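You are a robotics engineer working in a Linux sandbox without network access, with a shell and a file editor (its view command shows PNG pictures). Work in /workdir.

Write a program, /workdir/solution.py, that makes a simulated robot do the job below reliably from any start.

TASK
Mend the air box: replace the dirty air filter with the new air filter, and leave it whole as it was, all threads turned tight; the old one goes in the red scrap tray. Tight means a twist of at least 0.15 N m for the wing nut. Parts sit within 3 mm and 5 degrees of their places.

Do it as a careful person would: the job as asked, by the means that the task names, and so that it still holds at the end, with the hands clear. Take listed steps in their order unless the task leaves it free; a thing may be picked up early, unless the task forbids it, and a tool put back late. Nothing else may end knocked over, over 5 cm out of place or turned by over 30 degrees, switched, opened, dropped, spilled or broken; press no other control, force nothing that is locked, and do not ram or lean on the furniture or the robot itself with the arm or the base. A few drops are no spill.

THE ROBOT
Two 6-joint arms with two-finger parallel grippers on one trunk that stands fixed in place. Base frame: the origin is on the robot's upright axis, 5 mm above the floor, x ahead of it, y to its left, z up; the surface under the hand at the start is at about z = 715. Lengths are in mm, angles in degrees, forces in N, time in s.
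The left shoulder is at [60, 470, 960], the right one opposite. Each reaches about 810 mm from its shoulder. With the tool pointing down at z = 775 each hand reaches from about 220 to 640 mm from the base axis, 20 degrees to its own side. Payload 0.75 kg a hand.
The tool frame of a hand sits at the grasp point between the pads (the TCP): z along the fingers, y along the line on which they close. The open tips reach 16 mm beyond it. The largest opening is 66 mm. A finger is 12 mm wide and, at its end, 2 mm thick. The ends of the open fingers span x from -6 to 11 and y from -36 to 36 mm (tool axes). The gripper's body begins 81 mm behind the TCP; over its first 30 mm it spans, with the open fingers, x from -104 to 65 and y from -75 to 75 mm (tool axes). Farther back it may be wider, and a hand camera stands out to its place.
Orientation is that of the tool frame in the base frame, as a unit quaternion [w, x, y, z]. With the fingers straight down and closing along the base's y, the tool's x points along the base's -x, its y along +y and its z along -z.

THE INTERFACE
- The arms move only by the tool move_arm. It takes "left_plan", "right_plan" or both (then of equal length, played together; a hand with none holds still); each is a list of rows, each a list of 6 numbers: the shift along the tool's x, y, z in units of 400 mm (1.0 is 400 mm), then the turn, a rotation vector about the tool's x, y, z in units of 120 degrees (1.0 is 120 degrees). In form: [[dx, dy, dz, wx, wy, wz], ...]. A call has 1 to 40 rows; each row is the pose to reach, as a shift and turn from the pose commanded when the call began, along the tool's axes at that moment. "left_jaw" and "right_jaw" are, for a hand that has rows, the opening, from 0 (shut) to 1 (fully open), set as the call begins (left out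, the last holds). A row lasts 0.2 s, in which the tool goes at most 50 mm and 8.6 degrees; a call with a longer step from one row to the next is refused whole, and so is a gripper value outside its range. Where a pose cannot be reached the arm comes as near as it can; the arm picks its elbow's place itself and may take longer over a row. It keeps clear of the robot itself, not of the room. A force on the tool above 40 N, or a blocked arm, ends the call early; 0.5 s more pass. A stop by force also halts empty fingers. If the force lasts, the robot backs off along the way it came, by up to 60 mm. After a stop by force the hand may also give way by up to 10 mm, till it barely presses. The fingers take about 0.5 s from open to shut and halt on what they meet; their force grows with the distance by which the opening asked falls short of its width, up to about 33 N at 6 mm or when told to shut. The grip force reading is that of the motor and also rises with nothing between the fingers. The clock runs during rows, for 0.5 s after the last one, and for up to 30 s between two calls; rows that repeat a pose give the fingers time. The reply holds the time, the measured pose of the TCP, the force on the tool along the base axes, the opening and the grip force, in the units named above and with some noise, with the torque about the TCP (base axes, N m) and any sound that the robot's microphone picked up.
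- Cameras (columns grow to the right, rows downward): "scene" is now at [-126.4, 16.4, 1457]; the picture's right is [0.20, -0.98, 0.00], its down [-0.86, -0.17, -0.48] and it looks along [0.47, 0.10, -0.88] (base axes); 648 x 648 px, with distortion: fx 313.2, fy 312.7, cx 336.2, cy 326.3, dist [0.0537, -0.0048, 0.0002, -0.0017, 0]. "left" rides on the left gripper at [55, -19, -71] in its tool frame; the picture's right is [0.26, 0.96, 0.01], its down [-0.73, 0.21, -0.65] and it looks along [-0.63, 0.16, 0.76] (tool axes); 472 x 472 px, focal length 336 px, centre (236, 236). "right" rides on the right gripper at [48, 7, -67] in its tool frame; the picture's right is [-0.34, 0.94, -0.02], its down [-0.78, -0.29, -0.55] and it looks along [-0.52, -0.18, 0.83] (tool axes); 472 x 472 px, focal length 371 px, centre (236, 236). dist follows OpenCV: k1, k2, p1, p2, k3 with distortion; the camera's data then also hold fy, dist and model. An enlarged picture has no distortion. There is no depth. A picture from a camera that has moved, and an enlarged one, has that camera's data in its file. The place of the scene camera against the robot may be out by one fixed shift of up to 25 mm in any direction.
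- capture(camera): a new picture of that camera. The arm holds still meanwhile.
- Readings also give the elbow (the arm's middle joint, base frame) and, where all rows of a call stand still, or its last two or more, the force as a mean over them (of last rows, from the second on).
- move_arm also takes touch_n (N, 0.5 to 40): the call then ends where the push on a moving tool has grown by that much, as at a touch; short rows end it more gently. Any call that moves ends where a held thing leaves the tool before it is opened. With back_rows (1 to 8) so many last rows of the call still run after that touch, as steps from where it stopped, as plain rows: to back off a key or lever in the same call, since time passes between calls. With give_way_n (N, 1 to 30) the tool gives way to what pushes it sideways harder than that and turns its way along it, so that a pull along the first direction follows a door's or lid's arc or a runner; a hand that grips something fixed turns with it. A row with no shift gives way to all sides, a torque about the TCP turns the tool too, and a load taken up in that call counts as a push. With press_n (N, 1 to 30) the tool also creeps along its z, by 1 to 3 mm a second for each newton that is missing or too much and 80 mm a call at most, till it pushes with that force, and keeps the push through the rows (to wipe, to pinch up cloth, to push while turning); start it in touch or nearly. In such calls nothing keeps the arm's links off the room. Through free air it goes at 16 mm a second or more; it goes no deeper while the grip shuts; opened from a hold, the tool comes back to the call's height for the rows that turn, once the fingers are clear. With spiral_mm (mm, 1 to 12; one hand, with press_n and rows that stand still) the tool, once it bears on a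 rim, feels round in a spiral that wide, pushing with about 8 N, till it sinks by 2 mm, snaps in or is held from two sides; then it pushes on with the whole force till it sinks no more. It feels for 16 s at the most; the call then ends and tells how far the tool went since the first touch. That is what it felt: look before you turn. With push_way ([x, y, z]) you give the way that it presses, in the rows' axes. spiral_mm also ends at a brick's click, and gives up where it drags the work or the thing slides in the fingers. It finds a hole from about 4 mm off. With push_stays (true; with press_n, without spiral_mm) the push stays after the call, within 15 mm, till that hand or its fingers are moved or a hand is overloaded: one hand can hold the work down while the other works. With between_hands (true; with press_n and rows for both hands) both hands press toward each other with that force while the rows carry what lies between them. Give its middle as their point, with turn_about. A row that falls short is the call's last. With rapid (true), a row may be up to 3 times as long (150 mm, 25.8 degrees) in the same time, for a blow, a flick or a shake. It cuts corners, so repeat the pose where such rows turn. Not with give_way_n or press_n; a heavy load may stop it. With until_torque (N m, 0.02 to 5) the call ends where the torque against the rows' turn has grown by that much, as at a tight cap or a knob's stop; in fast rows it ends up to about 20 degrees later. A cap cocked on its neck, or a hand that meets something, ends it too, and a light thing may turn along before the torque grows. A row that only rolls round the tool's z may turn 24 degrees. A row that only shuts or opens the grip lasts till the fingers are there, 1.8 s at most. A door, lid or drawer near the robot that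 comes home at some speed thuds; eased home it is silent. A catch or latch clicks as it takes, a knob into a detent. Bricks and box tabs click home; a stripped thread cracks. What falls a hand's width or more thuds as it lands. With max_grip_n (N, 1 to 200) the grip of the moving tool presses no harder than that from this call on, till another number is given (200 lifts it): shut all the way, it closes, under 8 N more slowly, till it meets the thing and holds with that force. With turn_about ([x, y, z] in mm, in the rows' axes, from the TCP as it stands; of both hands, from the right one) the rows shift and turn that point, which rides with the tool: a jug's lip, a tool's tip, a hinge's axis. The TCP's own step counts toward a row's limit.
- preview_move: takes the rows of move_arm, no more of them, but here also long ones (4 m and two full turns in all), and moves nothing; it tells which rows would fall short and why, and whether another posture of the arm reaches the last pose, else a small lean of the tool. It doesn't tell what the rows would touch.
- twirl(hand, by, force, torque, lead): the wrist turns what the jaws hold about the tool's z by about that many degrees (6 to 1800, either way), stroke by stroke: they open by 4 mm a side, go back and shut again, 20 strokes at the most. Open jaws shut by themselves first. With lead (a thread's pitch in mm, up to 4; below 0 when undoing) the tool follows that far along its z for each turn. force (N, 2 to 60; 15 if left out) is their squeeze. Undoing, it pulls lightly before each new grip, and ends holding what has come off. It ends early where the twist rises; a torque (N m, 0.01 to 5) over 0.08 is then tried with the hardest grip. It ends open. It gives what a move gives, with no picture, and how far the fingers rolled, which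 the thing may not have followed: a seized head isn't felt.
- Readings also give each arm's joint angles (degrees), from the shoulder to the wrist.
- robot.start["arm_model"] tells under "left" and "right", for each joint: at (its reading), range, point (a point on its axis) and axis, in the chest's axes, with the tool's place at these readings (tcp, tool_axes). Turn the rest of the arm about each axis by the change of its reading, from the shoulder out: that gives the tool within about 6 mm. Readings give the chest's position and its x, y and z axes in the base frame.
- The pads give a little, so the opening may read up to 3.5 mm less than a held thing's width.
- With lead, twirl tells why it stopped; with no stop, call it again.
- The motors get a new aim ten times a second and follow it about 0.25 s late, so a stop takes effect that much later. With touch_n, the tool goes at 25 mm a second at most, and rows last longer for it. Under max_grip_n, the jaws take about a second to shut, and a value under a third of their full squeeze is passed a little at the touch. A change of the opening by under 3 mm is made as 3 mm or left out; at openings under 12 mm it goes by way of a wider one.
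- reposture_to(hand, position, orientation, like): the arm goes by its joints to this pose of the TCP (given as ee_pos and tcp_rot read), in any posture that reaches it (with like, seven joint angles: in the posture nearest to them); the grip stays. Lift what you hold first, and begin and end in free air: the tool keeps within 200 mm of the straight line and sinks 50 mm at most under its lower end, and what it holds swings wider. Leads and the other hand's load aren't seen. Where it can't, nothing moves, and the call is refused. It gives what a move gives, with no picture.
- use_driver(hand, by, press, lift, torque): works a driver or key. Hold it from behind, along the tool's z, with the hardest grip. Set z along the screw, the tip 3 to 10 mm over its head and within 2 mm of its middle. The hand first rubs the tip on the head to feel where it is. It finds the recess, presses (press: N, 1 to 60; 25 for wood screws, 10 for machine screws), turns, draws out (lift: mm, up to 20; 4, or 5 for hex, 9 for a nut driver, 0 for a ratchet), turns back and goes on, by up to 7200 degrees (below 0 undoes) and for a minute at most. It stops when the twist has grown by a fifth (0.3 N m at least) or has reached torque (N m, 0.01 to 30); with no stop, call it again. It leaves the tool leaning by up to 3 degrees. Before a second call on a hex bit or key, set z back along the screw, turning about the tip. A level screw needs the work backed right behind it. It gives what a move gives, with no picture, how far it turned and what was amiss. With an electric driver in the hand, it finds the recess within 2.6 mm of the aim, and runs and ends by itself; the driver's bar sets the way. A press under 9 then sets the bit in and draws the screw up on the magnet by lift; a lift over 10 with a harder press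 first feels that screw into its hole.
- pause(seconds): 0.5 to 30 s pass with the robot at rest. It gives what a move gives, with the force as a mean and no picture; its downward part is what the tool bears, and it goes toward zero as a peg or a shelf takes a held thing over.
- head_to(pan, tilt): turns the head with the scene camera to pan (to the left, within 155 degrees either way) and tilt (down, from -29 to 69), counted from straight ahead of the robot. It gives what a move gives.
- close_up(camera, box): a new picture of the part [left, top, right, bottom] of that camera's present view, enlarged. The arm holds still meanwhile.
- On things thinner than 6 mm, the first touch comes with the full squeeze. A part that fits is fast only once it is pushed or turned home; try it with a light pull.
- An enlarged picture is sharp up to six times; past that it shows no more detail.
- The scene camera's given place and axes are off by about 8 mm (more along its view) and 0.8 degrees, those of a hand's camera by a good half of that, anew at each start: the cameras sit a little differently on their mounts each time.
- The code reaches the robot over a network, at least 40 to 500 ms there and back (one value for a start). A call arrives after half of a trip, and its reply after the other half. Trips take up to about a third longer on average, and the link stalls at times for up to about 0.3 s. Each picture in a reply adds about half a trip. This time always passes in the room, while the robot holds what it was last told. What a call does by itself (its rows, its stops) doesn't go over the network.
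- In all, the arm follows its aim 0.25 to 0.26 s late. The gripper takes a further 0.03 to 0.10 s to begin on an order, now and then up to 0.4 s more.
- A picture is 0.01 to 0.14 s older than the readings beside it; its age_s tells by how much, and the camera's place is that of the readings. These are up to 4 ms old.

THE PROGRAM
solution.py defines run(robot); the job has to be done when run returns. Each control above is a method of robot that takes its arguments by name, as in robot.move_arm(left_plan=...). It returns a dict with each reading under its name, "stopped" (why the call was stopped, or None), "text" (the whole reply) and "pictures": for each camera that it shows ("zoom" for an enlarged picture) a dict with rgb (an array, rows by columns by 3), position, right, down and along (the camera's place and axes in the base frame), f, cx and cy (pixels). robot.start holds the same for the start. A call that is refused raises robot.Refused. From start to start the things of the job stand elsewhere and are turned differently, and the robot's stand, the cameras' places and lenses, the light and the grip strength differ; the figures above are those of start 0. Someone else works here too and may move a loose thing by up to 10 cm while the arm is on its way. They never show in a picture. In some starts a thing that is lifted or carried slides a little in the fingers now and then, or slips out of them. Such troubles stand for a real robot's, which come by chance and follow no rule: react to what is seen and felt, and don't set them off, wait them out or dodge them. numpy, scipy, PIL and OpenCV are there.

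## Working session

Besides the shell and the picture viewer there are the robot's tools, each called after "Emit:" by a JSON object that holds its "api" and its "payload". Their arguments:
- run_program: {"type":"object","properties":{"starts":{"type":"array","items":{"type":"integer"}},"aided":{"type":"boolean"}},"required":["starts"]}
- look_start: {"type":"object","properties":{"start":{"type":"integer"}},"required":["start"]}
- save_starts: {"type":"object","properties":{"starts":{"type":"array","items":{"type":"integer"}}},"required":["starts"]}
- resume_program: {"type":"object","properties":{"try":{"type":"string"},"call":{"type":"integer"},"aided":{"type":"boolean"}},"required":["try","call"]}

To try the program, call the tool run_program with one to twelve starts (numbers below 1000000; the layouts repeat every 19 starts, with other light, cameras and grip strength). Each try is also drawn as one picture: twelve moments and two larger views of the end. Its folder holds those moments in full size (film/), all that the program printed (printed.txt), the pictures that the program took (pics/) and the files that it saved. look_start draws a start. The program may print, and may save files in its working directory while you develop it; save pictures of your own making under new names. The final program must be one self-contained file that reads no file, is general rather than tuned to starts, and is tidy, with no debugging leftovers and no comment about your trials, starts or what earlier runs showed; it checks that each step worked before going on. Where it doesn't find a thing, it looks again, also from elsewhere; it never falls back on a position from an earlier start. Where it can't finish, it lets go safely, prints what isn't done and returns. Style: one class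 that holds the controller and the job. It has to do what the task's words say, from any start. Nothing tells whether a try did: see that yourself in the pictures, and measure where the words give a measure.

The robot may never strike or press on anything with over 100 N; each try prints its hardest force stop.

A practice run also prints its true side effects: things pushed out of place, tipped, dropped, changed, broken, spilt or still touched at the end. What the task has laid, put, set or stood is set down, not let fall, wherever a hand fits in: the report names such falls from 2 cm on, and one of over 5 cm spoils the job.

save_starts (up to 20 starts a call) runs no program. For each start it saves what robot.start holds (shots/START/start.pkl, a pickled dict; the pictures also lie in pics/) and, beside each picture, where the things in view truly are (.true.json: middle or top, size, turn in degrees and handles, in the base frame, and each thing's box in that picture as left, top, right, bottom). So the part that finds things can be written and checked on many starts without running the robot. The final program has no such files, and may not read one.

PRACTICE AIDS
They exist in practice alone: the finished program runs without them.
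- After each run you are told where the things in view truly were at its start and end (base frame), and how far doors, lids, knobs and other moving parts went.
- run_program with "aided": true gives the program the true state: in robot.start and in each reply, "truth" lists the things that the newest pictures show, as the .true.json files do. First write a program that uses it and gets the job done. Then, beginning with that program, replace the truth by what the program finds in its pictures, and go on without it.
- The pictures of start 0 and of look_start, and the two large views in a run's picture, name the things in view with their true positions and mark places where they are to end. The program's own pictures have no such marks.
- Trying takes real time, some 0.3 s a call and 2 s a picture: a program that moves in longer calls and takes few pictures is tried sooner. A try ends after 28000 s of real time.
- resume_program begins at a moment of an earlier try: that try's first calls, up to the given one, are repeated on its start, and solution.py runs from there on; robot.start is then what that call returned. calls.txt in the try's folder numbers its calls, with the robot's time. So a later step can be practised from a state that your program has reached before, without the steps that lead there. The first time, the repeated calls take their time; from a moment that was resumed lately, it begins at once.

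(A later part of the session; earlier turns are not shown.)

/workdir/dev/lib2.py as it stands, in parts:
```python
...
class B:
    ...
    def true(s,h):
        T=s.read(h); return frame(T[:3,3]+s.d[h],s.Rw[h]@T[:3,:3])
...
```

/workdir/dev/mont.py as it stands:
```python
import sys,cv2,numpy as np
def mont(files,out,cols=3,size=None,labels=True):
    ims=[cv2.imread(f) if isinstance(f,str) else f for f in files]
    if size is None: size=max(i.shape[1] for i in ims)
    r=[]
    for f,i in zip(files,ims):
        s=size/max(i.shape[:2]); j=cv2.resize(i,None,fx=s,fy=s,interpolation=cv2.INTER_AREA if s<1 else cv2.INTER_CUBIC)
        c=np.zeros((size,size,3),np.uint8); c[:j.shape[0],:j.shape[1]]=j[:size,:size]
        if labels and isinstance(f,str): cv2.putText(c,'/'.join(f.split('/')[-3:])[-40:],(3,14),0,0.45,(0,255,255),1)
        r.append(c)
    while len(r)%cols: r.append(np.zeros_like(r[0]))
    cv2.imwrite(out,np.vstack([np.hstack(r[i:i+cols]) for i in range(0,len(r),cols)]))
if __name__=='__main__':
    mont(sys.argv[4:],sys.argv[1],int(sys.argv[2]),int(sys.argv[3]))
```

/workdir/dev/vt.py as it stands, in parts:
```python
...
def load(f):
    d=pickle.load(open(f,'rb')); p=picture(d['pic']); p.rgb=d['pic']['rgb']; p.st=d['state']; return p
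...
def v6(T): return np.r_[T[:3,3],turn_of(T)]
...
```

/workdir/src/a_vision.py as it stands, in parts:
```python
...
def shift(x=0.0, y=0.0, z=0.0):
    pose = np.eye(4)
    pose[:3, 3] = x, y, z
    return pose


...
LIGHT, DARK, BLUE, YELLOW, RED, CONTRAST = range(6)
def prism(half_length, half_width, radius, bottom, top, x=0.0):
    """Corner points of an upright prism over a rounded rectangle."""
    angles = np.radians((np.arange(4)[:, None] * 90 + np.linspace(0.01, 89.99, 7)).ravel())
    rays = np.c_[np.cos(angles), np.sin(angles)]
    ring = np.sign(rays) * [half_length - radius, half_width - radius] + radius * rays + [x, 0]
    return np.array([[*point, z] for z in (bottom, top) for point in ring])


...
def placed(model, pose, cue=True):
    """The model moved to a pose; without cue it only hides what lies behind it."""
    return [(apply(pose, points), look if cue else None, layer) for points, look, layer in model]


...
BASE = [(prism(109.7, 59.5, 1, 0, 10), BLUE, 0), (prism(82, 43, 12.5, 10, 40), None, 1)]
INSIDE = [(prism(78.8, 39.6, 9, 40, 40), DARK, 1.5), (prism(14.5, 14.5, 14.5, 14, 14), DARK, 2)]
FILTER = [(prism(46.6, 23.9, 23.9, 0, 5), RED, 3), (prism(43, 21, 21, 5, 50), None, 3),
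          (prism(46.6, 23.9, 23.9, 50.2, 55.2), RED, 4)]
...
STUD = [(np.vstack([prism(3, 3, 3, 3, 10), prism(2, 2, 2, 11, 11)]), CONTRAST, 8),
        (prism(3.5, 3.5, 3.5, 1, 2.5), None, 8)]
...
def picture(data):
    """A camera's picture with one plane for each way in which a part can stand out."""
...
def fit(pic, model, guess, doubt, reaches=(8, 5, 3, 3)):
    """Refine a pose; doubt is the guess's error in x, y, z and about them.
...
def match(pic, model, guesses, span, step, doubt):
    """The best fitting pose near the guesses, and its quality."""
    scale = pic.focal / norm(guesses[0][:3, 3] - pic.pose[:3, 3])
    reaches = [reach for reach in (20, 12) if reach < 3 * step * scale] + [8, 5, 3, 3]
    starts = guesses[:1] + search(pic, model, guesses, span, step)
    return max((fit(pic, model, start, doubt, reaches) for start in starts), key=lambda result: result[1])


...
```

```bash
cd /workdir && sed -n '481,$p' src/b_job.py; cat src/c_debug.py; cat mk.sh
```

```text
            part.spot = None
        try:
            for part, where in zip(self.parts, ("tray", "box", "table", "table", "table")):
                goal, kind = self.route(part, where)[2:]
                part.spot = goal if kind == "table" else None
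        except RuntimeError:
            return False
        return True

    def stretch(self, arm, pose):
        """How far the wrist is from the shoulder with the tool upright over a nut at this pose."""
        return norm(pose[:3, 3] + [0, 0, 40] + TOOL_LENGTH * arm.skew[2, :3] - arm.shoulder)

    def working_place(self):
        """The nearest place for the box at which the hands can do the job."""
        home = self.box.pose
        for move in sorted(itertools.product(range(-150, 151, 10), repeat=2), key=norm):
            pose, margin = shift(*move) @ home, 12 * any(move)
            if any(min(self.stretch(arm, pose @ nut.seat) for arm in self.arms) > EASY_REACH - margin for nut in self.nuts):
                continue
            swept = footprint(np.vstack([apply(each, self.box.room) for each in (home, pose)]))
            if (swept & ~self.table).any():
                continue
            self.note(self.box, pose)
            workable = self.reserve_spots()
            self.note(self.box, home)
            if workable:
                return pose
        raise RuntimeError("the box cannot be brought within reach")

    # ------------------------------------------------------------ handling

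    def close_in(self, item, grasp):
        """Bring the open fingers round a thing, looking at it on the way."""
        planned = item.pose
        if abs(self.reading("opening") - 66) > 3:
            self.jaws(66)
        view = self.reachable(shift(z=75) @ planned @ grasp @ shift(x=20), planned[:3, 3])
        self.travel(view)
        self.settle(view, 8, 20)
        self.expect(item, 30, 12)
        if apart(item.pose, planned) > 35 or norm(turn_of(item.pose @ inv(planned))) > 15:
            raise LookupError(f"the {item.name} lies otherwise than planned for")
        self.settle(shift(z=36) @ item.pose @ grasp, 3)
        if item.gap < 66:
            self.jaws(item.gap)
        self.expect(item)
        goal = self.reachable(item.pose @ grasp)
        if apart(goal, self.tool()) > 15:
            raise LookupError(f"the {item.name} has moved")
        self.settle(goal @ shift(z=-27), 2)
        for depth in (18, 9, 0):
            if self.lower(goal @ shift(z=-depth)) > 5:
                raise LookupError(f"the fingers met something at the {item.name}")
        self.settle(goal)

    def grip(self, item):
        self.jaws(0)
        return abs(self.reading("opening") - item.width) < 4

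    def take(self, item):
        """Note that a thing is in the fingers, which have drawn it to their middle."""
        self.held, self.hold, item.where = item, inv(self.tool()) @ item.pose, "hand"
        middle = apply(self.hold, item.grip[:3, 3])
        across = (self.hold @ item.grip)[:3, 1]
        squaring = np.degrees(np.arcsin(np.cross(across, [0, np.sign(across[1]), 0])))
        self.hold = nudged(self.hold, np.r_[0, -middle[1], 0, squaring], middle)

    def release(self):
        item, self.held = self.held, None
        item.pose, item.where = self.tool() @ self.hold, "table"
        self.ease()
        self.jaws(item.gap)

    def withdraw(self):
        self.move(self.tool() @ shift(z=-35), 8)

    def set_down(self, item, goal, kind):
        """Carry the held thing to a place on the table or in the tray and stand it there."""
        self.travel(shift(z=20) @ goal @ inv(self.hold), 20)
        self.sight_hold()
        target = self.reachable(goal @ inv(self.hold))
        lowest = min(points[:, 2].min() for points, _, _ in placed(item.model, target @ self.hold))
        target = shift(z=goal[2, 3] - lowest) @ target
        self.settle(shift(z=min(45, (self.tool() - target)[2, 3])) @ target, 3)
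        if self.lower(target, 14) > 10:
            self.table &= ~footprint(apply(goal, item.room) * 0.5 + goal[:3, 3] * 0.5)
            self.withdraw()
            raise LookupError(f"something lies where the {item.name} was to go")
        self.release()
        self.withdraw()
        item.pose, item.where, item.spot = level(item.pose), kind, None

    def sight_stud(self, nut, pic):
        """Where the stud's own outline puts this nut's seat; the cover has play on the studs."""
        hide(pic, nut.model, self.tool() @ self.hold)
        if not self.sight(self.box, pic=pic):
            raise LookupError("the air box is not where it was")
        seat = self.box.pose @ nut.seat
        seen, quality = fit(pic, placed(STUD, shift(z=-THREAD)), seat, [1, 1, 0.01, 0.01, 0.01, 0.01], (5, 3, 3))
        return shift(*(seen - seat)[:3, 3] * (quality > GOOD_FIT))

    def misalignment(self, item):
        """How the box's known pose has to change to agree with the scene camera's view of it under the held thing."""
        pic, held = self.scene_picture(self.box.pose), self.tool() @ self.hold
        hide(pic, fingers(self.reading("opening")) + [(prism(85, 75, 30, -200, -75, -15), None, 0)], self.tool())
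        shown = self.model_of(self.box) + [(points, None, 20) for points, _, _ in placed(item.model, inv(self.box.pose) @ held)]
        box, box_quality = match(pic, shown, turned(self.box.pose, 6, 3), 25, 2.5, [8, 8, 0.05, 0.02, 0.02, 5])
        seen, quality = match(pic, item.model, turned(box @ inv(self.box.pose) @ held, 3, 3), 8, 1.5, [4, 4, 0.01, 0.01, 0.01, 3])
        return held @ inv(seen) @ box @ inv(self.box.pose) if min(quality, box_quality) > GOOD_FIT else np.eye(4)

    def insert(self, item, seat):
        """Lower the held part into its seat; where it catches, lift it, look again and feel around."""
        is_nut = item.model is NUT
        self.travel(shift(z=item.catch + 22) @ self.box.pose @ seat @ inv(self.hold), 20)
        ring = [(0, 0)] * 2 + [(radius * np.cos(angle), radius * np.sin(angle))
                               for radius, count in ((1.6, 6), (3.2, 10)) for angle in np.arange(count) * 2 * np.pi / count]
        correction = np.eye(4)
        for attempt, offset in enumerate(ring):
            def tool_at(height):
                return shift(*offset, height) @ correction @ self.box.pose @ seat @ inv(self.hold)

            if is_nut and attempt in (0, 1, 8):
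                self.settle(tool_at(item.catch + 22), 1.5)
                correction = self.sight_stud(item, self.sight_hold())
            elif attempt == 0:
                self.sight_hold()
                self.settle(tool_at((self.tool() - tool_at(0))[2, 3]), 2.5)
                if self.lower(tool_at(item.catch + 8)) > 6:
                    raise LookupError(f"the {item.name} met something over its seat")
                self.sight_hold()
                self.misalignment(item)
            elif attempt in (1, 8):
                self.sight_hold()
                correction = self.misalignment(item)
            self.settle(tool_at(item.catch + 4), 0.5, 5)
            if self.lower(tool_at(0), 3) < 2.7:
                return
            self.move(tool_at(item.catch + 5), 3)
        raise LookupError(f"the {item.name} does not go into its seat")

    def check_seated(self, item):
        """See from above whether a part sits in its place."""
        item.where = "box"
        pic = self.view_box(level(self.tool() @ DOWN @ shift(z=self.box.pose[2, 3] - self.tool()[2, 3])))
        seat = self.box.pose @ item.seat
        seen, quality = match(pic, item.model, [seat], 6, 2, [3, 3, 4, 3, 3, 3])
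        item.where = "table"
        rest = fit(pic, self.model_of(self.box) + placed(item.model, item.seat, cue=False), self.box.pose, [2, 2, 2, 1, 1, 1])[0]
        error = inv(rest @ item.seat) @ seen
        if quality < GOOD_FIT or norm(error[:3, 3]) > 2.8 or norm(turn_of(error)) > 3.5:
            item.pose = seen
            raise LookupError(f"the {item.name} does not sit right")
        item.where = "box"

    def transfer(self, item, where):
        """Take a thing one leg toward a place."""
        arm, grasp, goal, kind = self.route(item, where)
        self.use(arm)
        anchor = self.tray if kind == "tray" else self.box
        relative = inv(anchor.pose) @ goal
        skew = arm.skew
        if not self.held:
            if kind == "tray":
                self.travel(self.reachable(shift(z=130) @ goal @ grasp @ shift(x=45), goal[:3, 3]))
                self.expect(self.tray, 30, 12)
            elif kind == "box" and item.model is not NUT:
                self.view_box(shift(z=-item.seat[2, 3]) @ goal @ turn(z=yaw_of(grasp @ DOWN)))
                self.settle(shift(z=25) @ self.box.pose @ relative @ grasp, 1.5)
                self.expect(self.box, 5, 0)
            skew = arm.skew
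            if item.model is NUT and item.where == "box":
                self.unscrew(item)
            else:
                self.close_in(item, grasp)
                if not self.grip(item):
                    raise LookupError(f"the fingers missed the {item.name}")
                self.take(item)
                self.move(shift(z=18) @ self.tool(), 4)
            if kind == "table":
                goal = self.route(item, where)[2] if where == "table" else goal
        if kind != "table":
            arm.skew = skew
        if kind == "box":
            self.insert(item, relative)
            self.release()
            if item.model is NUT:
                item.where = "box"
            else:
                self.withdraw()
                self.check_seated(item)
        else:
            self.set_down(item, anchor.pose @ relative if kind == "tray" else goal, kind)

    def bring(self, item, where):
        """Get a thing to a place, starting over when it slips, is moved or catches."""
        for _ in range(10):
            try:
                for lost in self.things:
                    if lost.where is None:
                        self.find(lost)
                if item.where == where:
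                    return
                self.transfer(item, where)
            except LookupError as trouble:
                print(f"Starting over: {trouble}.")
                if not self.held and self.arm.out:
                    self.ease()
                    self.jaws(item.gap)
                    self.withdraw()
        raise RuntimeError(f"the {item.name} did not get to the {where}")

    def slide_box(self, goal):
        """Slide the shut box over the table by its tube."""
        way = (goal - self.box.pose)[:2, 3]
        self.use(min(self.arms, key=lambda arm: max(self.stretch(arm, pose) for pose in (goal, self.box.pose))))
        self.view_box()
        heading = np.degrees(np.arctan2(way[1], way[0])) - yaw_of(self.box.pose)
        grasps = [self.box.grip @ turn(z=heading + flip) @ DOWN @ shift(x=-PAD_CENTRE) for flip in (DRAG, DRAG + 180)]
        self.close_in(self.box, min(grasps, key=lambda grasp: abs(self.roll(self.box.pose @ grasp))))
        self.jaws(0)
        grasp = inv(self.box.pose) @ level(self.tool() @ DOWN) @ DOWN
        target = shift(z=(self.box.pose - goal)[2, 3]) @ goal @ grasp
        self.move(target, 4)
        self.move(shift(*(target - self.tool())[:2, 3]) @ target, 4)
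        self.note(self.box, shift(z=(self.box.pose - goal)[2, 3]) @ goal)
        self.ease()
        self.jaws(66)
        self.withdraw()
        self.view_box(span=25, spin=12)

    # ------------------------------------------------------------ the wing nuts

    def nut_grasp(self, nut, way, ahead=0.0):
        """The upright tool pose on a nut's wing tips that leaves the wrist most roll this way."""
        poses = [level(nut.pose) @ nut.grip @ turn(z=flip) @ DOWN @ shift(x=-ahead) for flip in (0, 180)]
        return min(poses, key=lambda pose: way * self.roll(pose) + 1000 * (abs(self.roll(pose)) > ROLL_LIMIT - 10))

    def grip_nut(self, nut, way, ahead=0.0):
        """With the fingers round a nut on its stud: wind the wrist back, look, and grip the wing tips."""
        if self.reading("opening") < nut.gap - 3:
            self.jaws(nut.gap)
        self.spin(self.roll(self.nut_grasp(nut, way)) - self.roll(self.tool()))
        nut.pose = level(nut.pose)
        self.expect(nut, 5, 90, 0.3)
        goal = self.nut_grasp(nut, way, ahead)
        if abs(self.roll(goal) - self.roll(self.tool())) > 15:
            self.spin(self.roll(goal) - self.roll(self.tool()))
        self.settle(goal)
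        return self.grip(nut)

    def roll_left(self, way):
        return min(180, ROLL_LIMIT - way * self.roll(self.tool()))

    def centre_camera(self, nut):
        """Refine the camera's place against the roll axis from two looks at a nut, half a turn apart."""
        places = []
        for roll in (90, -90):
            self.spin(roll - self.roll(self.tool()))
            self.expect(nut, 5, 0, 0.3)
            places.append(apply(nut.pose, [0, 0, 9]))
        error = self.tool()[:3, :3].T @ (places[1] - places[0]) / 2
        self.arm.mount = shift(*np.clip(-error[:2], -2, 2)) @ self.arm.mount

    def reach_nut(self, nut):
        """Come down round a nut that is on its stud."""
        self.use(min(self.arms, key=lambda arm: self.stretch(arm, nut.pose)))
        pic = self.view_box()
        self.sight(nut, 4, 90, 0.3, pic)
        grasp = min((self.nut_grasp(nut, way) for way in (1, -1)), key=lambda pose: abs(self.roll(pose)))
        self.travel(shift(z=30) @ grasp)
        self.settle(shift(z=30) @ grasp, 2)
        pic = self.expect(self.box, 6, 0)
        if not self.sight(nut, 6, 90, 0.3, pic):
            nut.where = None
            raise LookupError(f"the {nut.name} is not on its stud")
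        self.jaws(nut.gap)
        grasp = frame(self.nut_grasp(nut, 1)[:3, 3], grasp)
        self.settle(shift(z=18) @ grasp, 1.5)
        self.lower(grasp)
        self.settle(grasp)
        self.centre_camera(nut)

    def unscrew(self, nut):
        """Turn a nut off in half turns and lift it clear of its stud."""
        self.reach_nut(nut)
        if self.grip_nut(nut, 1, PAD_CENTRE):
            self.spin(20, 3)
        undone = 0
        for _ in range(30):
            if not self.grip_nut(nut, 1):
                continue
            hold, angle = inv(self.tool()) @ nut.pose, self.roll_left(1)
            self.ease()
            self.spin(angle)
            nut.pose = self.tool() @ hold
            if abs(self.reading("opening") - nut.width) > 4:
                continue
            undone += angle
            if undone > 360 * THREAD + 90:
                low = self.tool()
                self.move(shift(z=8) @ low, 2)
                if (self.tool() - low)[2, 3] > 4:
                    nut.pose = self.tool() @ hold
                    self.take(nut)
                    return
                self.move(low, 2)
        raise RuntimeError(f"the {nut.name} does not come off")

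    def screw_on(self, nut):
        """Run a nut down that rests on its stud between the open fingers, and tighten it."""
        rises = []
        for _ in range(36):
            if not self.grip_nut(nut, -1):
                continue
            rises.append((nut.pose - self.box.pose @ nut.seat)[2, 3] + THREAD)
            hold, angle = inv(self.tool()) @ nut.pose, self.roll_left(-1)
            if len(rises) < 3 or rises[-1] > rises[0] - 0.7:
                self.move(shift(z=-2) @ self.tool(), 2)
            else:
                self.ease()
            if len(rises) < 2 * THREAD - 2:
                stopped = self.spin(-angle, 15, until_torque=0.15)
            else:
                stopped = any(self.spin(-angle / 2, 3, until_torque=0.1) for _ in range(2))
            nut.pose = self.tool() @ hold
            if stopped or abs(self.reading("opening") - nut.width) > 4:
                self.ease()
                if self.tighten(nut):
                    break
        else:
            raise RuntimeError(f"the {nut.name} does not get tight")
        self.jaws(nut.gap)
        self.ease()
        self.withdraw()

    def tighten(self, nut):
        """Inch a nut on with its wings in the middle of the pads; tells whether it got tight."""
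        if not self.grip_nut(nut, -1, PAD_CENTRE):
            return False
        twists = [0, 0]
        for _ in range(24):
            self.spin(-1.5)
            twists.append(self.reading("ft_torque")[2])
            if np.mean(twists[-2:]) > TIGHT:
                return True
            if abs(self.reading("opening") - nut.width) > 4:
                break
        return False

    # ------------------------------------------------------------ the whole job

    def run(self):
        self.survey()
        home = self.box.pose
        for _ in range(4):
            place = self.working_place()
            if apart(place, self.box.pose) < 1:
                break
            self.slide_box(place)
        for nut in self.nuts:
            self.bring(nut, "table")
        self.bring(self.cover, "table")
        self.bring(self.old, "tray")
        self.bring(self.new, "box")
        self.bring(self.cover, "box")
        for nut in self.nuts:
            self.bring(nut, "box")
            self.screw_on(nut)
        if apart(home, self.box.pose) > 15:
            self.slide_box(home)
        self.stow()


def run(robot):
    AirBoxRepair(robot).run()


# ======================= DEBUG =======================
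import pickle as _pk, traceback as _tb, time as _time, sys as _sys
np.set_printoptions(precision=1,suppress=True,linewidth=220)
DRAG=90
_LOG=open('log.txt','w'); _J=[None]; _N=[0]; _C=[0]; _REC=[]
def log(*a): print(f'[{_C[0]}]',*a,file=_LOG,flush=True)
def v6(T): return np.r_[T[:3,3],turn_of(T)]
def v4(T): return np.r_[T[:3,3],yaw_of(T),tilt_of(T)]
_picture=picture
def picture(data):
    p=_picture(data); p.rgb=data['rgb']; p.call=_C[0]; return p
_match=match
def match(pic,model,guesses,span,step,doubt):
    T,q=_match(pic,model,guesses,span,step,doubt); f=_sys._getframe(1); it=f.f_locals.get('item') or _J[0].held
    tag=f.f_code.co_name+'_'+(it.name.replace(' ','') if it else '')
    _shot(pic,model,T,q,tag,guesses[0]); return T,q
def _shot(pic,model,T,q,tag,g):
    im=(255*(pic.rgb[...,::-1]/255.)**.65).astype(np.uint8); im[pic.clear<.5,2]=70; im=cv2.resize(im,None,fx=1.5,fy=1.5,interpolation=cv2.INTER_CUBIC)
    for u in (traced(pic,model,T)[1]+.5)*1.5-.5:
        if abs(u).max()<5000: cv2.circle(im,tuple(np.round(u*16).astype(int)),16,(0,255,0),-1,cv2.LINE_AA,4)
    cv2.imwrite(f'{_N[0]:03d}_{tag}.jpg',im); log(f'  #{_N[0]} {tag} q {q:.2f} at',v4(T),'chg',np.r_[(T-g)[:3,3],turn_of(T@inv(g))])
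    _REC.append(dict(n=_N[0],tag=tag,call=pic.call,cam=pic.pose,f=pic.focal,c=pic.centre,T=T,g=g,q=q,model=model,tool=_J[0].tool(),opening=_J[0].reading('opening'),clear=np.packbits(pic.clear>.5))); _N[0]+=1
def _wrap(name,after=None):
    f=getattr(AirBoxRepair,name)
    def g(self,*a,**k):
        d=[getattr(x,'name',x) for x in a if not isinstance(x,np.ndarray) and not hasattr(x,'planes')]
        if after is None: log(name,*d,self.arm.name,'t',self.state['time'])
        if name in ('bring','screw_on','slide_box','fasten'): _pk.dump({k:v for k,v in vars(self).items() if k not in ('robot','state')},open(f'state_{_C[0]}.pk','wb'))
        try: r=f(self,*a,**k)
        except Exception as e:
            if name=='transfer': log('!!',name,repr(e))
            raise
        if after: 
            t=after(self,r,*a)
            if t is not None: log('  '+name,*t)
        return r
    setattr(AirBoxRepair,name,g)
def _tr(s,*names): return [(t['centre'],t['yaw'],t['tilt']) for t in s.state.get('truth',[]) if any(n in t['name'] for n in names)]
for _n in 'bring screw_on slide_box transfer find calibrate unscrew insert set_down check_seated close_in tighten fasten'.split():
    if hasattr(AirBoxRepair,_n): _wrap(_n)
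_wrap('route',lambda s,r,*a:(a[0].name,r[0].name,'lean %.0f'%tilt_of(r[1]@DOWN),v4(r[2]),r[3]) if _sys._getframe(2).f_code.co_name!='reserve_spots' else None)
_wrap('working_place',lambda s,r:(v4(s.box.pose),v4(r),[None if p.spot is None else v4(p.spot)[[0,1,3]] for p in s.parts]))
_wrap('lower',lambda s,r,*a:('%.1f'%r,'xy',(s.tool()-a[0])[:2,3],s.reading('wrist_force')) if len(a)>1 or r>3 else None)
_wrap('grip',lambda s,r,*a:(s.reading('opening'),s.reading('finger_force'),'at',v6(inv(s.tool())@a[0].pose@a[0].grip@DOWN)[:3]))
_wrap('sight_hold',lambda s,r:(v6(s.hold@s.held.grip@DOWN)[:3],'tilt',lean_of(s.hold@DOWN)[:2]))
_wrap('sight_stud',lambda s,r,n,pic:(r[:3,3],_shot(pic,placed(STUD,shift(z=-THREAD)),r@s.box.pose@n.seat,0,'stud',s.box.pose@n.seat)))
_wrap('misalignment',lambda s,r,*a:(v6(inv(s.box.pose)@r@s.box.pose),))
_wrap('centre_camera',lambda s,r,*a:(s.arm.mount[:3,3],turn_of(s.arm.skew)))
_wrap('calibrate',lambda s,r,*a:(s.arm.mount[:3,3],turn_of(s.arm.skew)))
_wrap('spin',lambda s,r,*a:('%.0f'%a[0],'q6',s.reading('joint angles')[6],'o',s.reading('opening'),'T',s.reading('ft_torque')[2],'F',s.reading('wrist_force'),s.tool()[:3,3]) if s.reading('opening')<36 else None)
_wrap('settle',lambda s,r,*a:('poor',v6(inv(s.reachable(a[0]))@s.tool())) if norm((inv(s.reachable(a[0]))@s.tool())[:3,3]*[1,1,.6])>(a[1] if len(a)>1 else 1) else None)
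_call=AirBoxRepair.call
def _c(self,control,**k):
    r=_call(self,control,**k); _C[0]+=1
    ex=[l for l in r['text'].split('\n') if l and not l.startswith(('time','left_','right_','chest','head pan','taken')) and 'joints allow' not in l] if control=='move_arm' else []
    if ex or r['stopped']: log('  TEXT',r['stopped'],ex)
    return r
AirBoxRepair.call=_c
def _restore(job,folder,n,start):
    st=_pk.load(open(f'/workdir/runs/{folder}/state_{n}.pk','rb')); vars(job).update(st)
    for x in job.filters: x.model=FILTER
    for x in job.nuts: x.model=NUT
def run(robot):
    if 'arm_model' not in robot.start:
        st=_pk.load(open('/workdir/shots/3/start.pkl','rb')); robot.start['arm_model']=st['arm_model']; robot.start['pictures']=st['pictures']
    job=_J[0]=AirBoxRepair(robot); t=_time.time()
    try: _main(job)
    except Exception: log(_tb.format_exc()); print('CRASH')
    finally: _pk.dump(_REC,open('rec.pk','wb')); log('END real %.0f cpu %.0f'%(_time.time()-t,_time.process_time()))
def _main(job): job.run()
#!/bin/bash
cd /workdir; cat src/a_vision.py src/b_job.py src/c_debug.py "$@" > solution.py; python3 -c "import ast;ast.parse(open('/workdir/solution.py').read())"
```

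```bash
cd /workdir && grep -v "spin\|sight_firstwing\|sight_secondwing\|  grip " runs/012_start0/log.txt | cut -c1-190 | head -130
```

```text
[5]   #0 spot_by_scene_airbox q 0.80 at [342.4  -3.3 715.7  39.    0.1] chg [ 0.4  2.7 -4.3 -0.1  0.1 -1. ]
[6]   #1 spot_by_scene_newfilter q 0.97 at [ 418.2 -224.   710.9   89.5    0.1] chg [ 4.2 -2.  -9.1 -0.   0.1 -0.5]
[7]   #2 spot_by_scene_scraptray q 0.89 at [354.2 329.8 705.   90.4   0.2] chg [ 12.2   3.8 -15.    0.1   0.1   0.4]
[7] calibrate left 38.96201825923458 right t 5.2
[11]   #3 calibrate_ q 0.95 at [317.2  45.1 894.8 120.7 179.6] chg [ 1.4  3.3 -9.4  0.  -0.  -0. ]
[13]   #4 sight_airbox q 0.95 at [348.8   1.  713.5  36.1   1.7] chg [ 6.5  4.3 -2.2  1.7 -0.  -2.8]
[13]   calibrate [-2.1 -2.8  4.5] [-1.7  0.   2.8]
[13] calibrate right 38.96201825923458 left t 19.1
[19]   #5 calibrate_ q 0.95 at [ 320.5  -56.   893.8 -122.2  179.9] chg [-2.8 -7.5 -8.8  0.   0.  -0. ]
[21]   #6 sight_airbox q 0.96 at [337.3   7.1 715.7  36.7   3.5] chg [-12.5  12.8   1.6   3.4   0.8  -2.2]
[21]   calibrate [-7.9  1.7  5.2] [-3.4 -0.8  2.2]
[21]   working_place [338.8  -3.5 714.2  39.    0. ] [338.8  -3.5 714.2  39.    0. ] [None, None, array([ 470., -110.,    0.]), array([330., 150.,  30.]), array([ 310., -190.,   75.])]
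[21] bring first wing nut table right t 35.4
[21] transfer first wing nut table right t 35.4
[21]   route first wing nut left lean 0 [330.  150.  714.2  30.    0. ] table
[24] unscrew first wing nut left t 43.6
[27]   #7 sight_airbox q 0.93 at [350.3  -5.8 714.4  39.1   0.1] chg [11.6 -2.3  0.2  0.1 -0.   0.1]
[30]   #9 sight_airbox q 0.83 at [347.6  -5.  714.   38.9   0.6] chg [-2.6  0.9 -0.4 -0.5 -0.4 -0.2]
[39]   centre_camera [-4.  -3.4  4.5] [-1.2  0.4  2.9]
[140]   route first wing nut left lean 0 [ 360.  160.  714. -165.    0.] table
[140] set_down first wing nut table left t 194.6
[143]   #27 sight_hold_firstwingnut q 0.92 at [ 359.5  159.5  819.9 -164.     0.5] chg [-0.7  0.4 -1.2  0.6  0.2  0.8]
[143]   sight_hold [0.5 0.6 1.1] tilt [-0.1 -0.8]
[150]   lower -0.9 xy [ 0.8 -0.8] [2.1, -1.7, 15.4]
[153] bring second wing nut table left t 216.3
[153] transfer second wing nut table left t 216.3
[153]   route second wing nut right lean 0 [ 310. -200.  714.   75.    0.] table
[157] unscrew second wing nut right t 226.8
[159]   #28 sight_airbox q 0.98 at [340.2  -3.2 714.7  38.7   0. ] chg [-6.5  0.8  0.7 -0.  -0.  -0.2]
[162]   #30 sight_airbox q 0.86 at [343.   -5.2 714.9  38.    0.7] chg [ 2.8 -2.   0.2 -0.6 -0.3 -0.6]
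[171]   centre_camera [-9.   1.5  5.2] [-2.8 -0.5  2.2]
[268]   route second wing nut right lean 0 [ 310. -190.  715.   75.    0.] table
[268] set_down second wing nut table right t 369.8
[272]   #48 sight_hold_secondwingnut q 0.96 at [ 309.8 -188.8  821.8   75.1    0.6] chg [ 0.1 -0.2  0.1  0.1 -0.7  0.2]
[272]   sight_hold [-0.3 -0.3 -0.4] tilt [-0.3 -0.7]
[279]   lower -0.5 xy [0.3 1.5] [-8.5, -8.1, 16.8]
[282] bring cover table right t 394.5
[282] transfer cover table right t 394.5
[282]   route cover right lean 0 [ 480. -110.  715.    0.    0.] table
[282] close_in cover right t 394.5
[286]   #49 sight_cover q 0.96 at [339.1  -2.3 754.8  38.8   0.8] chg [-3.1  1.4 -0.2  0.6  0.4  0.8]
[289]   #50 sight_cover q 0.81 at [340.3  -4.2 754.9  38.8   0.2] chg [ 0.2 -0.4  0.2  0.1 -0.1 -0. ]
[297]   route cover right lean 0 [ 480. -110.  715.    0.    0.] table
[297] set_down cover table right t 417.1
[300]   #51 sight_hold_cover q 0.76 at [ 480.8 -111.8  820.6   -0.1    0.3] chg [ 0.7 -0.5  0.  -0.2 -0.4  0.1]
[300]   sight_hold [ 4.1 -0.3 -1. ] tilt [ 0.2 -0.4]
[307]   lower -0.6 xy [0.8 0.3] [-7.6, -8.8, 8.5]
[310] bring dirty filter tray right t 439.7
[310] transfer dirty filter tray right t 439.7
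[310]   route dirty filter left lean 0 [350.6 329.6 707.5  90.4   0. ] tray
[316]   #52 sight_scraptray q 0.93 at [344.8 317.1 708.5  89.4   3.2] chg [ -5.8 -12.5   5.1  -2.7   1.6  -1.1]
[316] close_in dirty filter left t 452.1
[319]   #53 sight_dirtyfilter q 0.84 at [349.4  -1.6 725.5  38.    2.8] chg [ 7.1  2.1 -3.6  2.7 -0.6  0. ]
[321]   #54 sight_dirtyfilter q 0.95 at [347.9  -7.5 727.2  38.3   0.2] chg [-0.2  0.2  1.1  0.   0.2  0.2]
[328] set_down dirty filter tray left t 470.9
[331]   #55 sight_hold_dirtyfilter q 0.70 at [349.2 326.6 824.8  89.4   0.9] chg [ 0.5 -0.3  1.2  0.6 -0.3  0.2]
[331]   #56 sight_hold_dirtyfilter q 0.49 at [348.2 327.6 824.5  90.7   4.9] chg [-0.2 20.4 -1.3 19.2 -1.5  1.9]
[331]   sight_hold [ 3.7  0.2 -1.7] tilt [-0.3  0.6]
[337]   lower 8.3 xy [ 1.5 -1.9] [-10.1, 4.5, 18.5]
[340] bring new filter box left t 494.8
[340] transfer new filter box left t 494.8
[340]   route new filter right lean 0 [342.3  -3.7 729.   38.    0. ] box
[346]   #57 sight_airbox q 0.97 at [339.6  -3.4 713.7  38.9   1.1] chg [-2.6  0.3 -1.3  0.5  1.   0.9]
[348]   #58 sight_airbox q 0.74 at [342.8  -4.9 714.4  38.7   0.9] chg [-0.1  0.1  0.4 -0.5 -0.7 -0.2]
[348] close_in new filter right t 510.8
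[351]   #59 sight_newfilter q 0.83 at [ 420.7 -223.2  713.2   88.6    1.5] chg [ 6.1  1.   3.9 -1.2 -0.9 -0.9]
[353]   #60 sight_newfilter q 0.81 at [ 418.4 -220.9  712.8   88.9    1.3] chg [-0.5 -0.2 -0.7 -0.9 -0.9  0.3]
[364] insert new filter right t 533.9
[367]   #61 sight_hold_newfilter q 0.96 at [338.9  -5.8 823.2  38.1   2.3] chg [-1.5 -1.5  1.7  1.9 -1.6 -0.6]
[367]   sight_hold [ 8.  -0.6 -1.4] tilt [-0.4 -2.7]
[378]   #62 sight_hold_newfilter q 0.95 at [339.5  -7.3 740.   38.7   0.9] chg [-0.2  0.2  0.2 -0.2 -0.3  0.1]
[378]   sight_hold [ 8.1 -0.1 -1.6] tilt [-0.1 -2.8]
[379]   #63 misalignment_newfilter q 0.74 at [338.1  -4.2 714.4  39.3   0. ] chg [-3.7 -0.1 -0.   0.   0.   0.6]
[379]   #64 misalignment_newfilter q 0.78 at [338.2  -7.2 740.   38.9   0.9] chg [ 2.5  0.2  0.  -0.   0.  -0.4]
[379]   misalignment [-2.1  1.4 -0.   0.  -0.   0.4]
[387]   settle poor [-1.3  0.2 -2.9 -0.3 -0.4  0. ]
[389]   lower 0.9 xy [-0.   1.1] [-7.8, -11.0, 9.4]
[392] check_seated new filter right t 576.4
[394]   #65 sight_airbox q 0.83 at [340.6  -3.1 714.2  39.    0.7] chg [-1.2  1.  -0.2  0.4  0.6  0.2]
[394]   #66 check_seated_newfilter q 0.67 at [343.   -3.3 724.3  39.    1.5] chg [ 0.4  1.  -4.1  1.  -1.2  0. ]
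[394] !! transfer LookupError('the new filter does not sit right')
[397] transfer new filter box right t 582.5
[397]   route new filter right lean 0 [342.6  -4.3 728.4  39.    0. ] box
[399]   #67 sight_airbox q 0.86 at [342.7  -4.6 714.3  38.9   0.2] chg [ 0.1 -0.3 -0.1  0.2  0.  -0. ]
[402]   #68 sight_airbox q 0.79 at [342.6  -5.6 714.4  38.5   1.4] chg [-0.2 -0.3  0.2 -0.5 -1.4 -0.4]
[402] close_in new filter right t 589.0
[405]   #69 sight_newfilter q 0.65 at [339.8  -3.8 728.3  37.4   1.1] chg [-3.2 -0.5  4.   0.1  1.  -1.5]
[407]   #70 sight_newfilter q 0.81 at [339.6  -6.  728.7  39.    0.4] chg [ 0.2  0.1  0.6 -0.4 -0.1  1.5]
[417] insert new filter right t 610.3
[420]   #71 sight_hold_newfilter q 0.95 at [341.1  -7.3 820.7  38.1   0.5] chg [ 1.   0.1  0.6 -0.4 -0.1 -0.1]
[420]   sight_hold [ 3.  -0.2 -0.2] tilt [0.4 0.1]
[430]   #72 sight_hold_newfilter q 0.96 at [339.5  -4.8 741.8  38.7   0.1] chg [ 0.2 -0.3  0.1 -0.2 -0.1  0. ]
[430]   sight_hold [ 2.9 -0.4 -0.4] tilt [0.6 0.2]
[431]   #73 misalignment_newfilter q 0.75 at [338.   -4.1 714.5  39.3   0. ] chg [-2.5  0.8  0.   0.   0.   0.8]
[431]   #74 misalignment_newfilter q 0.93 at [337.5  -4.8 741.8  38.8   0.1] chg [ 0.5 -0.8  0.  -0.   0.  -0.7]
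[431]   misalignment [ 0.1  0.9 -0.  -0.  -0.   0.7]
[439]   settle poor [ 1.  -1.   0.9 -0.   0.1  0.1]
[441]   lower 0.9 xy [0.7 1.1] [-9.9, -15.0, 6.1]
[444] check_seated new filter right t 648.8
[446]   #75 sight_airbox q 0.89 at [339.2  -3.2 712.3  38.8   1.1] chg [-1.3  1.7 -2.1 -0.3  1.1  0.3]
[446]   #76 check_seated_newfilter q 0.67 at [343.2  -1.3 724.2  38.8   1.5] chg [ 0.2  0.7 -2.7  1.3 -0.8 -0. ]
[446] !! transfer LookupError('the new filter does not sit right')
[449] transfer new filter box right t 654.8
[449]   route new filter right lean 0 [343.   -2.  726.9  38.8   0. ] box
[451]   #77 sight_airbox q 0.85 at [341.7  -2.3 714.   38.9   0.8] chg [-1.2 -0.3  1.1  0.7  0.3  0.1]
[455]   #78 sight_airbox q 0.79 at [342.7  -5.2 714.5  38.6   1.5] chg [ 0.1 -0.5  0.6 -0.3 -1.4 -0.4]
[455] close_in new filter right t 662.4
[458]   #79 sight_newfilter q 0.65 at [340.6  -3.7 728.1  37.5   0.9] chg [-2.6 -2.4  4.  -0.3  0.9 -1.3]
[460]   #80 sight_newfilter q 0.80 at [341.   -5.5 728.5  38.8   0.8] chg [ 0.4  0.2  0.5 -0.6 -0.6  1.3]
[467] insert new filter right t 679.2
[470]   #81 sight_hold_newfilter q 0.97 at [341.4  -5.1 821.3  38.5   0.6] chg [ 0.3  0.1  0.2 -0.   0.5  0.1]
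[470]   sight_hold [ 3.3 -0.4 -0.8] tilt [-0.3  0.2]
[480]   #82 sight_hold_newfilter q 0.96 at [340.7  -4.4 742.5  38.5   0.3] chg [-0.1 -0.1  0.4 -0.1  0.  -0.1]
[480]   sight_hold [ 3.4 -0.3 -1.2] tilt [-0.2  0.3]
[481]   #83 misalignment_newfilter q 0.75 at [338.   -4.1 714.5  39.3   0. ] chg [-2.6  0.6 -0.   0.   0.   0.8]
[481]   #84 misalignment_newfilter q 0.97 at [339.3  -4.5 742.5  38.3   0.3] chg [ 1.2 -0.7  0.  -0.   0.  -1. ]
[481]   misalignment [-0.5  1.3 -0.   0.  -0.   1. ]
[487]   lower 0.8 xy [0.6 0.9] [-11.0, -18.1, 6.1]
[490] check_seated new filter right t 712.8
[492]   #85 sight_airbox q 0.87 at [339.5  -3.3 712.1  38.9   1.4] chg [-1.1  1.4 -2.4 -0.9  1.1  0.4]
[492]   #86 check_seated_newfilter q 0.66 at [343.    0.8 724.2  38.5   1.6] chg [-0.2  0.9 -2.6  1.5 -0.4 -0.4]
[492] !! transfer LookupError('the new filter does not sit right')
[495] transfer new filter box right t 718.8
[495]   route new filter right lean 0 [343.2  -0.1 726.9  38.9   0. ] box
[497]   #87 sight_airbox q 0.86 at [341.5  -0.8 714.2  39.    1.3] chg [-1.7 -0.7  1.4  1.3  0.3  0.1]
[499]   #88 sight_airbox q 0.79 at [342.5  -5.5 714.5  38.6   1.4] chg [-0.1 -0.6  0.6 -0.4 -1.3 -0.4]
[499] close_in new filter right t 723.8
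[502]   #89 sight_newfilter q 0.64 at [340.7  -2.7 727.6  38.8   0.6] chg [-2.3 -3.5  3.3 -0.9  0.5  0.2]
[504]   #90 sight_newfilter q 0.90 at [340.7  -3.2 728.6  38.6   1.3] chg [-0.1  0.8  1.1  1.2  0.6 -0.2]
[515] insert new filter right t 745.7
```

```bash
cd /workdir/runs/012_start0 && python3 ../../dev/mont.py /tmp/m.png 3 600 065_* 066_* 069_* 070_* 063_* 064_*
```

```text
(no output)
```

View /tmp/m.png

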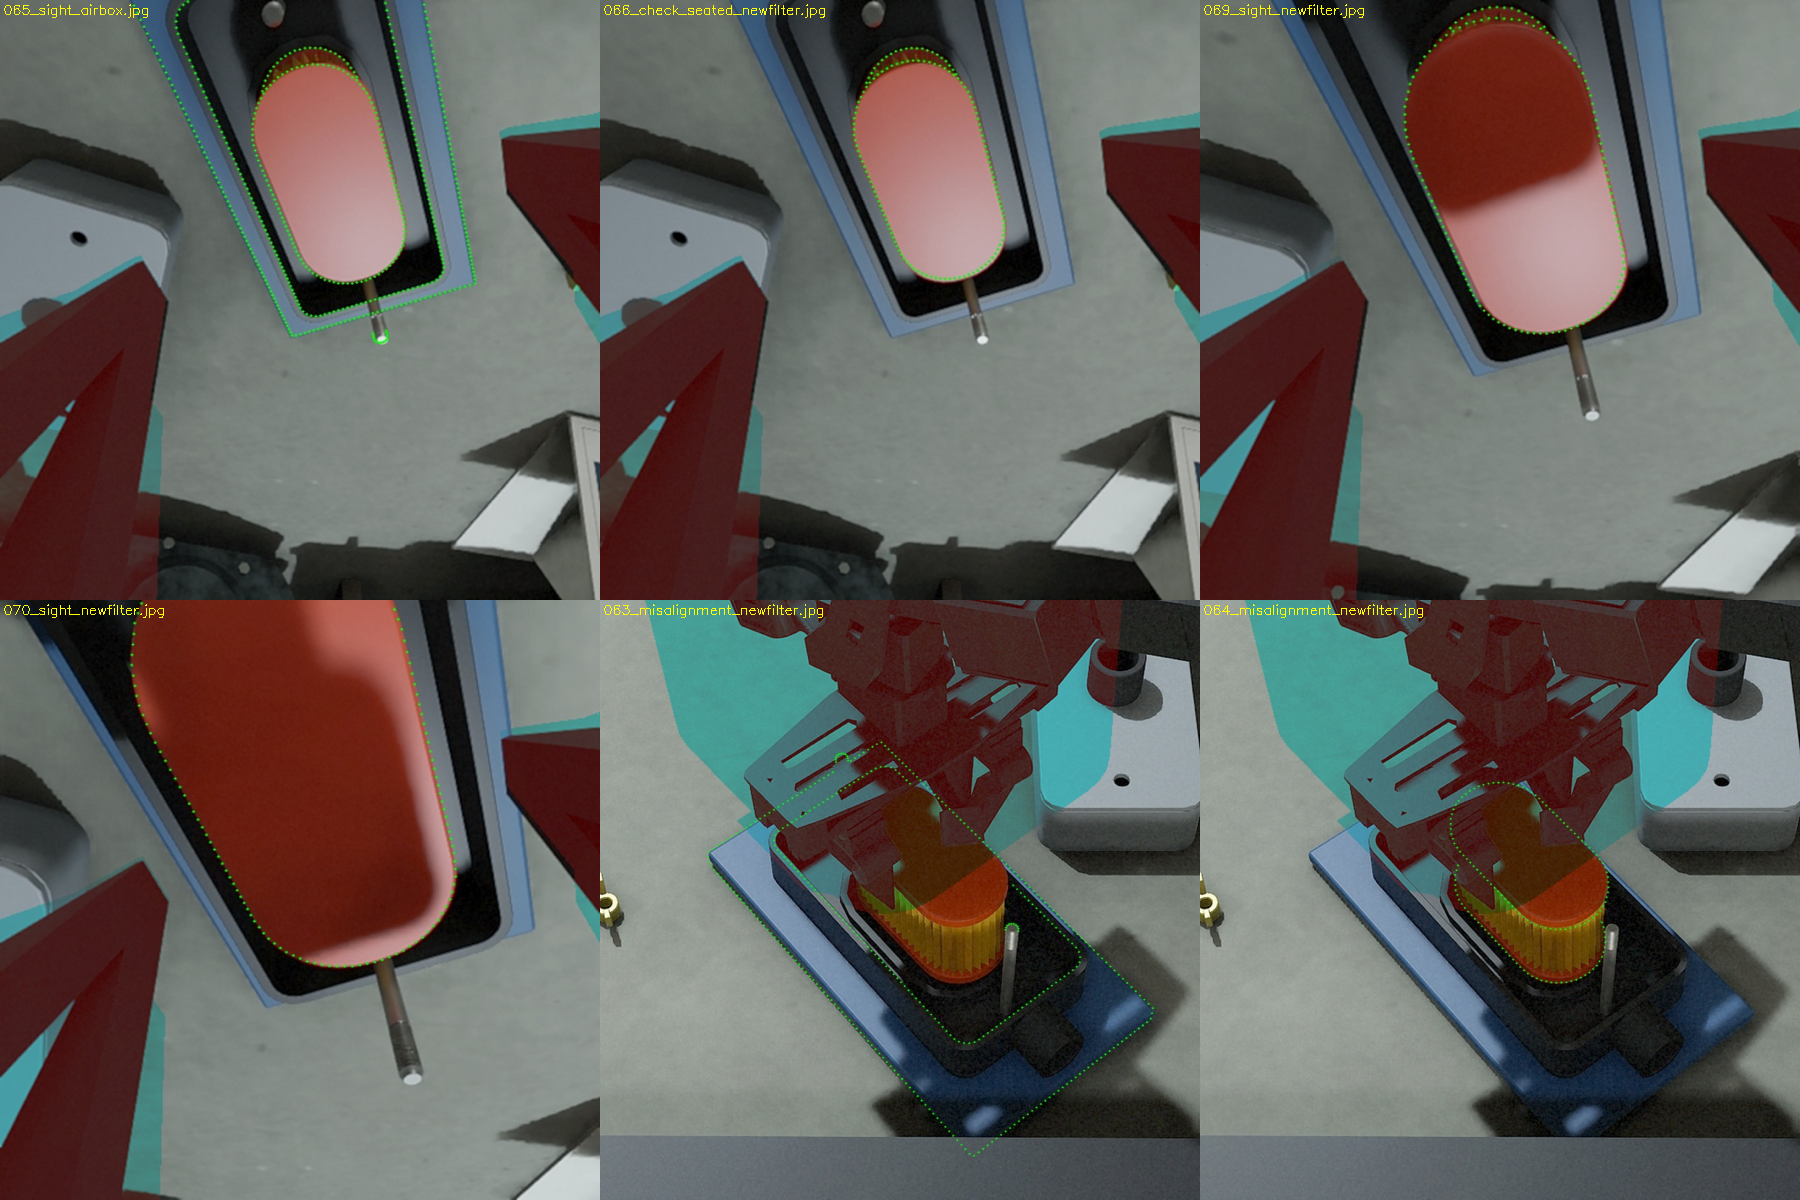

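```bash
cd /workdir && cat dev/vt.py | head -60; python3 - <<'E'
import json,glob,collections
s=collections.defaultdict(set)
for f in glob.glob('shots/*/pics/*scene.true.json'):
    d=json.load(open(f))
    d=d if isinstance(d,list) else d.get('things',d)
    for t in d:
        if 'filter' in t['name'] or 'nut' in t['name'] or 'cover' in t['name'] or 'box' in t['name'] or 'tray' in t['name']: s[t['name']].add(tuple(t['size']))
for k,v in s.items(): print(k,v)
E
ls runs/012_start0/pics | head; ls runs/012_start0/pics | wc -l
```

```text
import sys,pickle,json,glob,time; sys.path[:0]=['/workdir/dev','/workdir/src']
from a_vision import *
from mont import mont
np.set_printoptions(precision=2,suppress=True,linewidth=200)
def draw(pic,model,T,k=1,gamma=0.6,im=None,col=(0,255,0)):
    if im is None: im=cv2.resize((255*(pic.rgb[...,::-1]/255.)**gamma).astype(np.uint8),None,fx=k,fy=k,interpolation=cv2.INTER_CUBIC)
    P,uv,n,c=traced(pic,model,T)
    for u in (uv+.5)*k-.5:
        if abs(u).max()<5000: cv2.circle(im,tuple(np.round(u*16).astype(int)),14,col,-1,cv2.LINE_AA,4)
    return im
def load(f):
    d=pickle.load(open(f,'rb')); p=picture(d['pic']); p.rgb=d['pic']['rgb']; p.st=d['state']; return p
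def truth(st,name):
    return [shift(*t['centre'][:2],t['foot_top_z'][0])@turn(z=t['yaw']) for t in (st['truth'] if isinstance(st,dict) else st) if t['name']==name]
def v6(T): return np.r_[T[:3,3],turn_of(T)]
def crop(im,u,h):
    return cv2.getRectSubPix(im,(2*h,2*h),(float(round(u[0])),float(round(u[1]))))
def fmask(p,h='left'):
    w=p.st[h+'_opening']/2
    for sg in (1,-1):
        P=[[x,sg*(w+y),z] for z,xs,ys in ((17,(-1,11),(-.5,3)),(-40,(-20,24),(-.5,30))) for x in xs for y in ys]+[[-30,sg*(w+y),-62] for y in (-.5,60)]
        cv2.fillConvexPoly(p.clear,cv2.convexHull(project(p,apply(p.st['tool'],P)).astype(np.int32)),0)
def shot(s):
    st=pickle.load(open(f'/workdir/shots/{s}/start.pkl','rb')); d=dict(st['pictures']['scene']); j=json.load(open(f'/workdir/shots/{s}/pics/000_scene.json'))
    K=np.array([[d['f'],0,d['cx']],[0,j.get('fy',d['f']),d['cy']],[0,0,1]]); K2=K.copy(); K2[1,1]=d['f']
    d['rgb']=cv2.undistort(d['rgb'],K,np.array(j.get('dist',[0.]*5)),None,K2); p=picture(d); p.rgb=d['rgb']; p.st=st
    t=json.load(open(f'/workdir/shots/{s}/pics/000_scene.true.json')); p.tr=t if isinstance(t,list) else t.get('things',t)
    return p
black air box {(220.0, 120.0, 91.0)}
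new air filter {(91.0, 47.0, 56.0)}
grey air box cover {(164.0, 86.0, 66.0)}
wing nut {(31.0, 14.0, 17.0)}
red scrap tray {(160.0, 120.0, 35.0)}
air box leaflet {(420.0, 193.0, 265.0)}
blue tray {(230.0, 190.0, 28.0)}
000_left.json
000_left.png
000_right.json
000_right.png
000_scene.json
000_scene.png
005_zoom.json
005_zoom.png
006_zoom.json
006_zoom.png
266
```

```bash
cd /workdir && cat >> dev/vt.py <<'E'
def recs(run):
    R=pickle.load(open(f'/workdir/runs/{run}/rec.pk','rb'))
    for r in R: r['run']=run
    return R
def recpic(r):
    f=[x for x in glob.glob(f"/workdir/runs/{r['run']}/pics/{r['call']:03d}_*.png")][0]
    rgb=cv2.imread(f)[...,::-1].copy()
    p=picture(dict(rgb=rgb,right=[1,0,0],down=[0,1,0],along=[0,0,1],position=[0,0,0],f=r['f'],cx=0,cy=0)); p.rgb=rgb
    p.pose=r['cam']; p.centre=r['c']; p.clear=np.float32(np.unpackbits(r['clear'])[:p.clear.size].reshape(p.clear.shape)); return p
E
cat > dev/t14.py <<'E'
from vt import *
from scipy.optimize import least_squares
def F(a,b,t,b2=None): return [(prism(a,b,b,0,5),RED,3),(prism(43,21,21,5,50),None,3),(prism(a,b,b,t-5,t),RED,4)]
out=[]
for run in ('012_start0','012_start15'):
    R=recs(run)
    for i,r in enumerate(R):
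        if r['tag'].startswith('check_seated'):
            p=recpic(r); box=r['g']@shift(z=-14)
            M=BASE+INSIDE+placed(STUD,shift(64,0,80))+placed(STUD,shift(-64,0,80))+placed(FILTER,shift(z=14),False)
            b,q=fit(p,M,box,[3,3,3,1,1,1])
            row=[]
            for dims in ((46.6,23.9,55.2),(45.5,23.5,55.2),(45.5,23.5,56),(46,23.5,55.2)):
                s,q2=match(p,F(*dims),[b@shift(z=14)],6,2,[3,3,4,3,3,3])
                row+= [v6(inv(b@shift(z=14))@s).round(1),round(q2,2)]
            print(run[4:],r['n'],round(q,2),*row)
E
cd dev && python3 t14.py
```

```text
Traceback (most recent call last):
  File "/workdir/dev/t14.py", line 9, in <module>
    p=recpic(r); box=r['g']@shift(z=-14)
  File "/workdir/dev/vt.py", line 34, in recpic
    f=[x for x in glob.glob(f"/workdir/runs/{r['run']}/pics/{r['call']:03d}_*.png")][0]
      ~~~~~~~~~~~~~~~~~~~~~~~~~~~~~~~~~~~~~~~~~~~~~~~~~~~~~~~~~~~~~~~~~~~~~~~~~~~~~~^^^
IndexError: list index out of range
```

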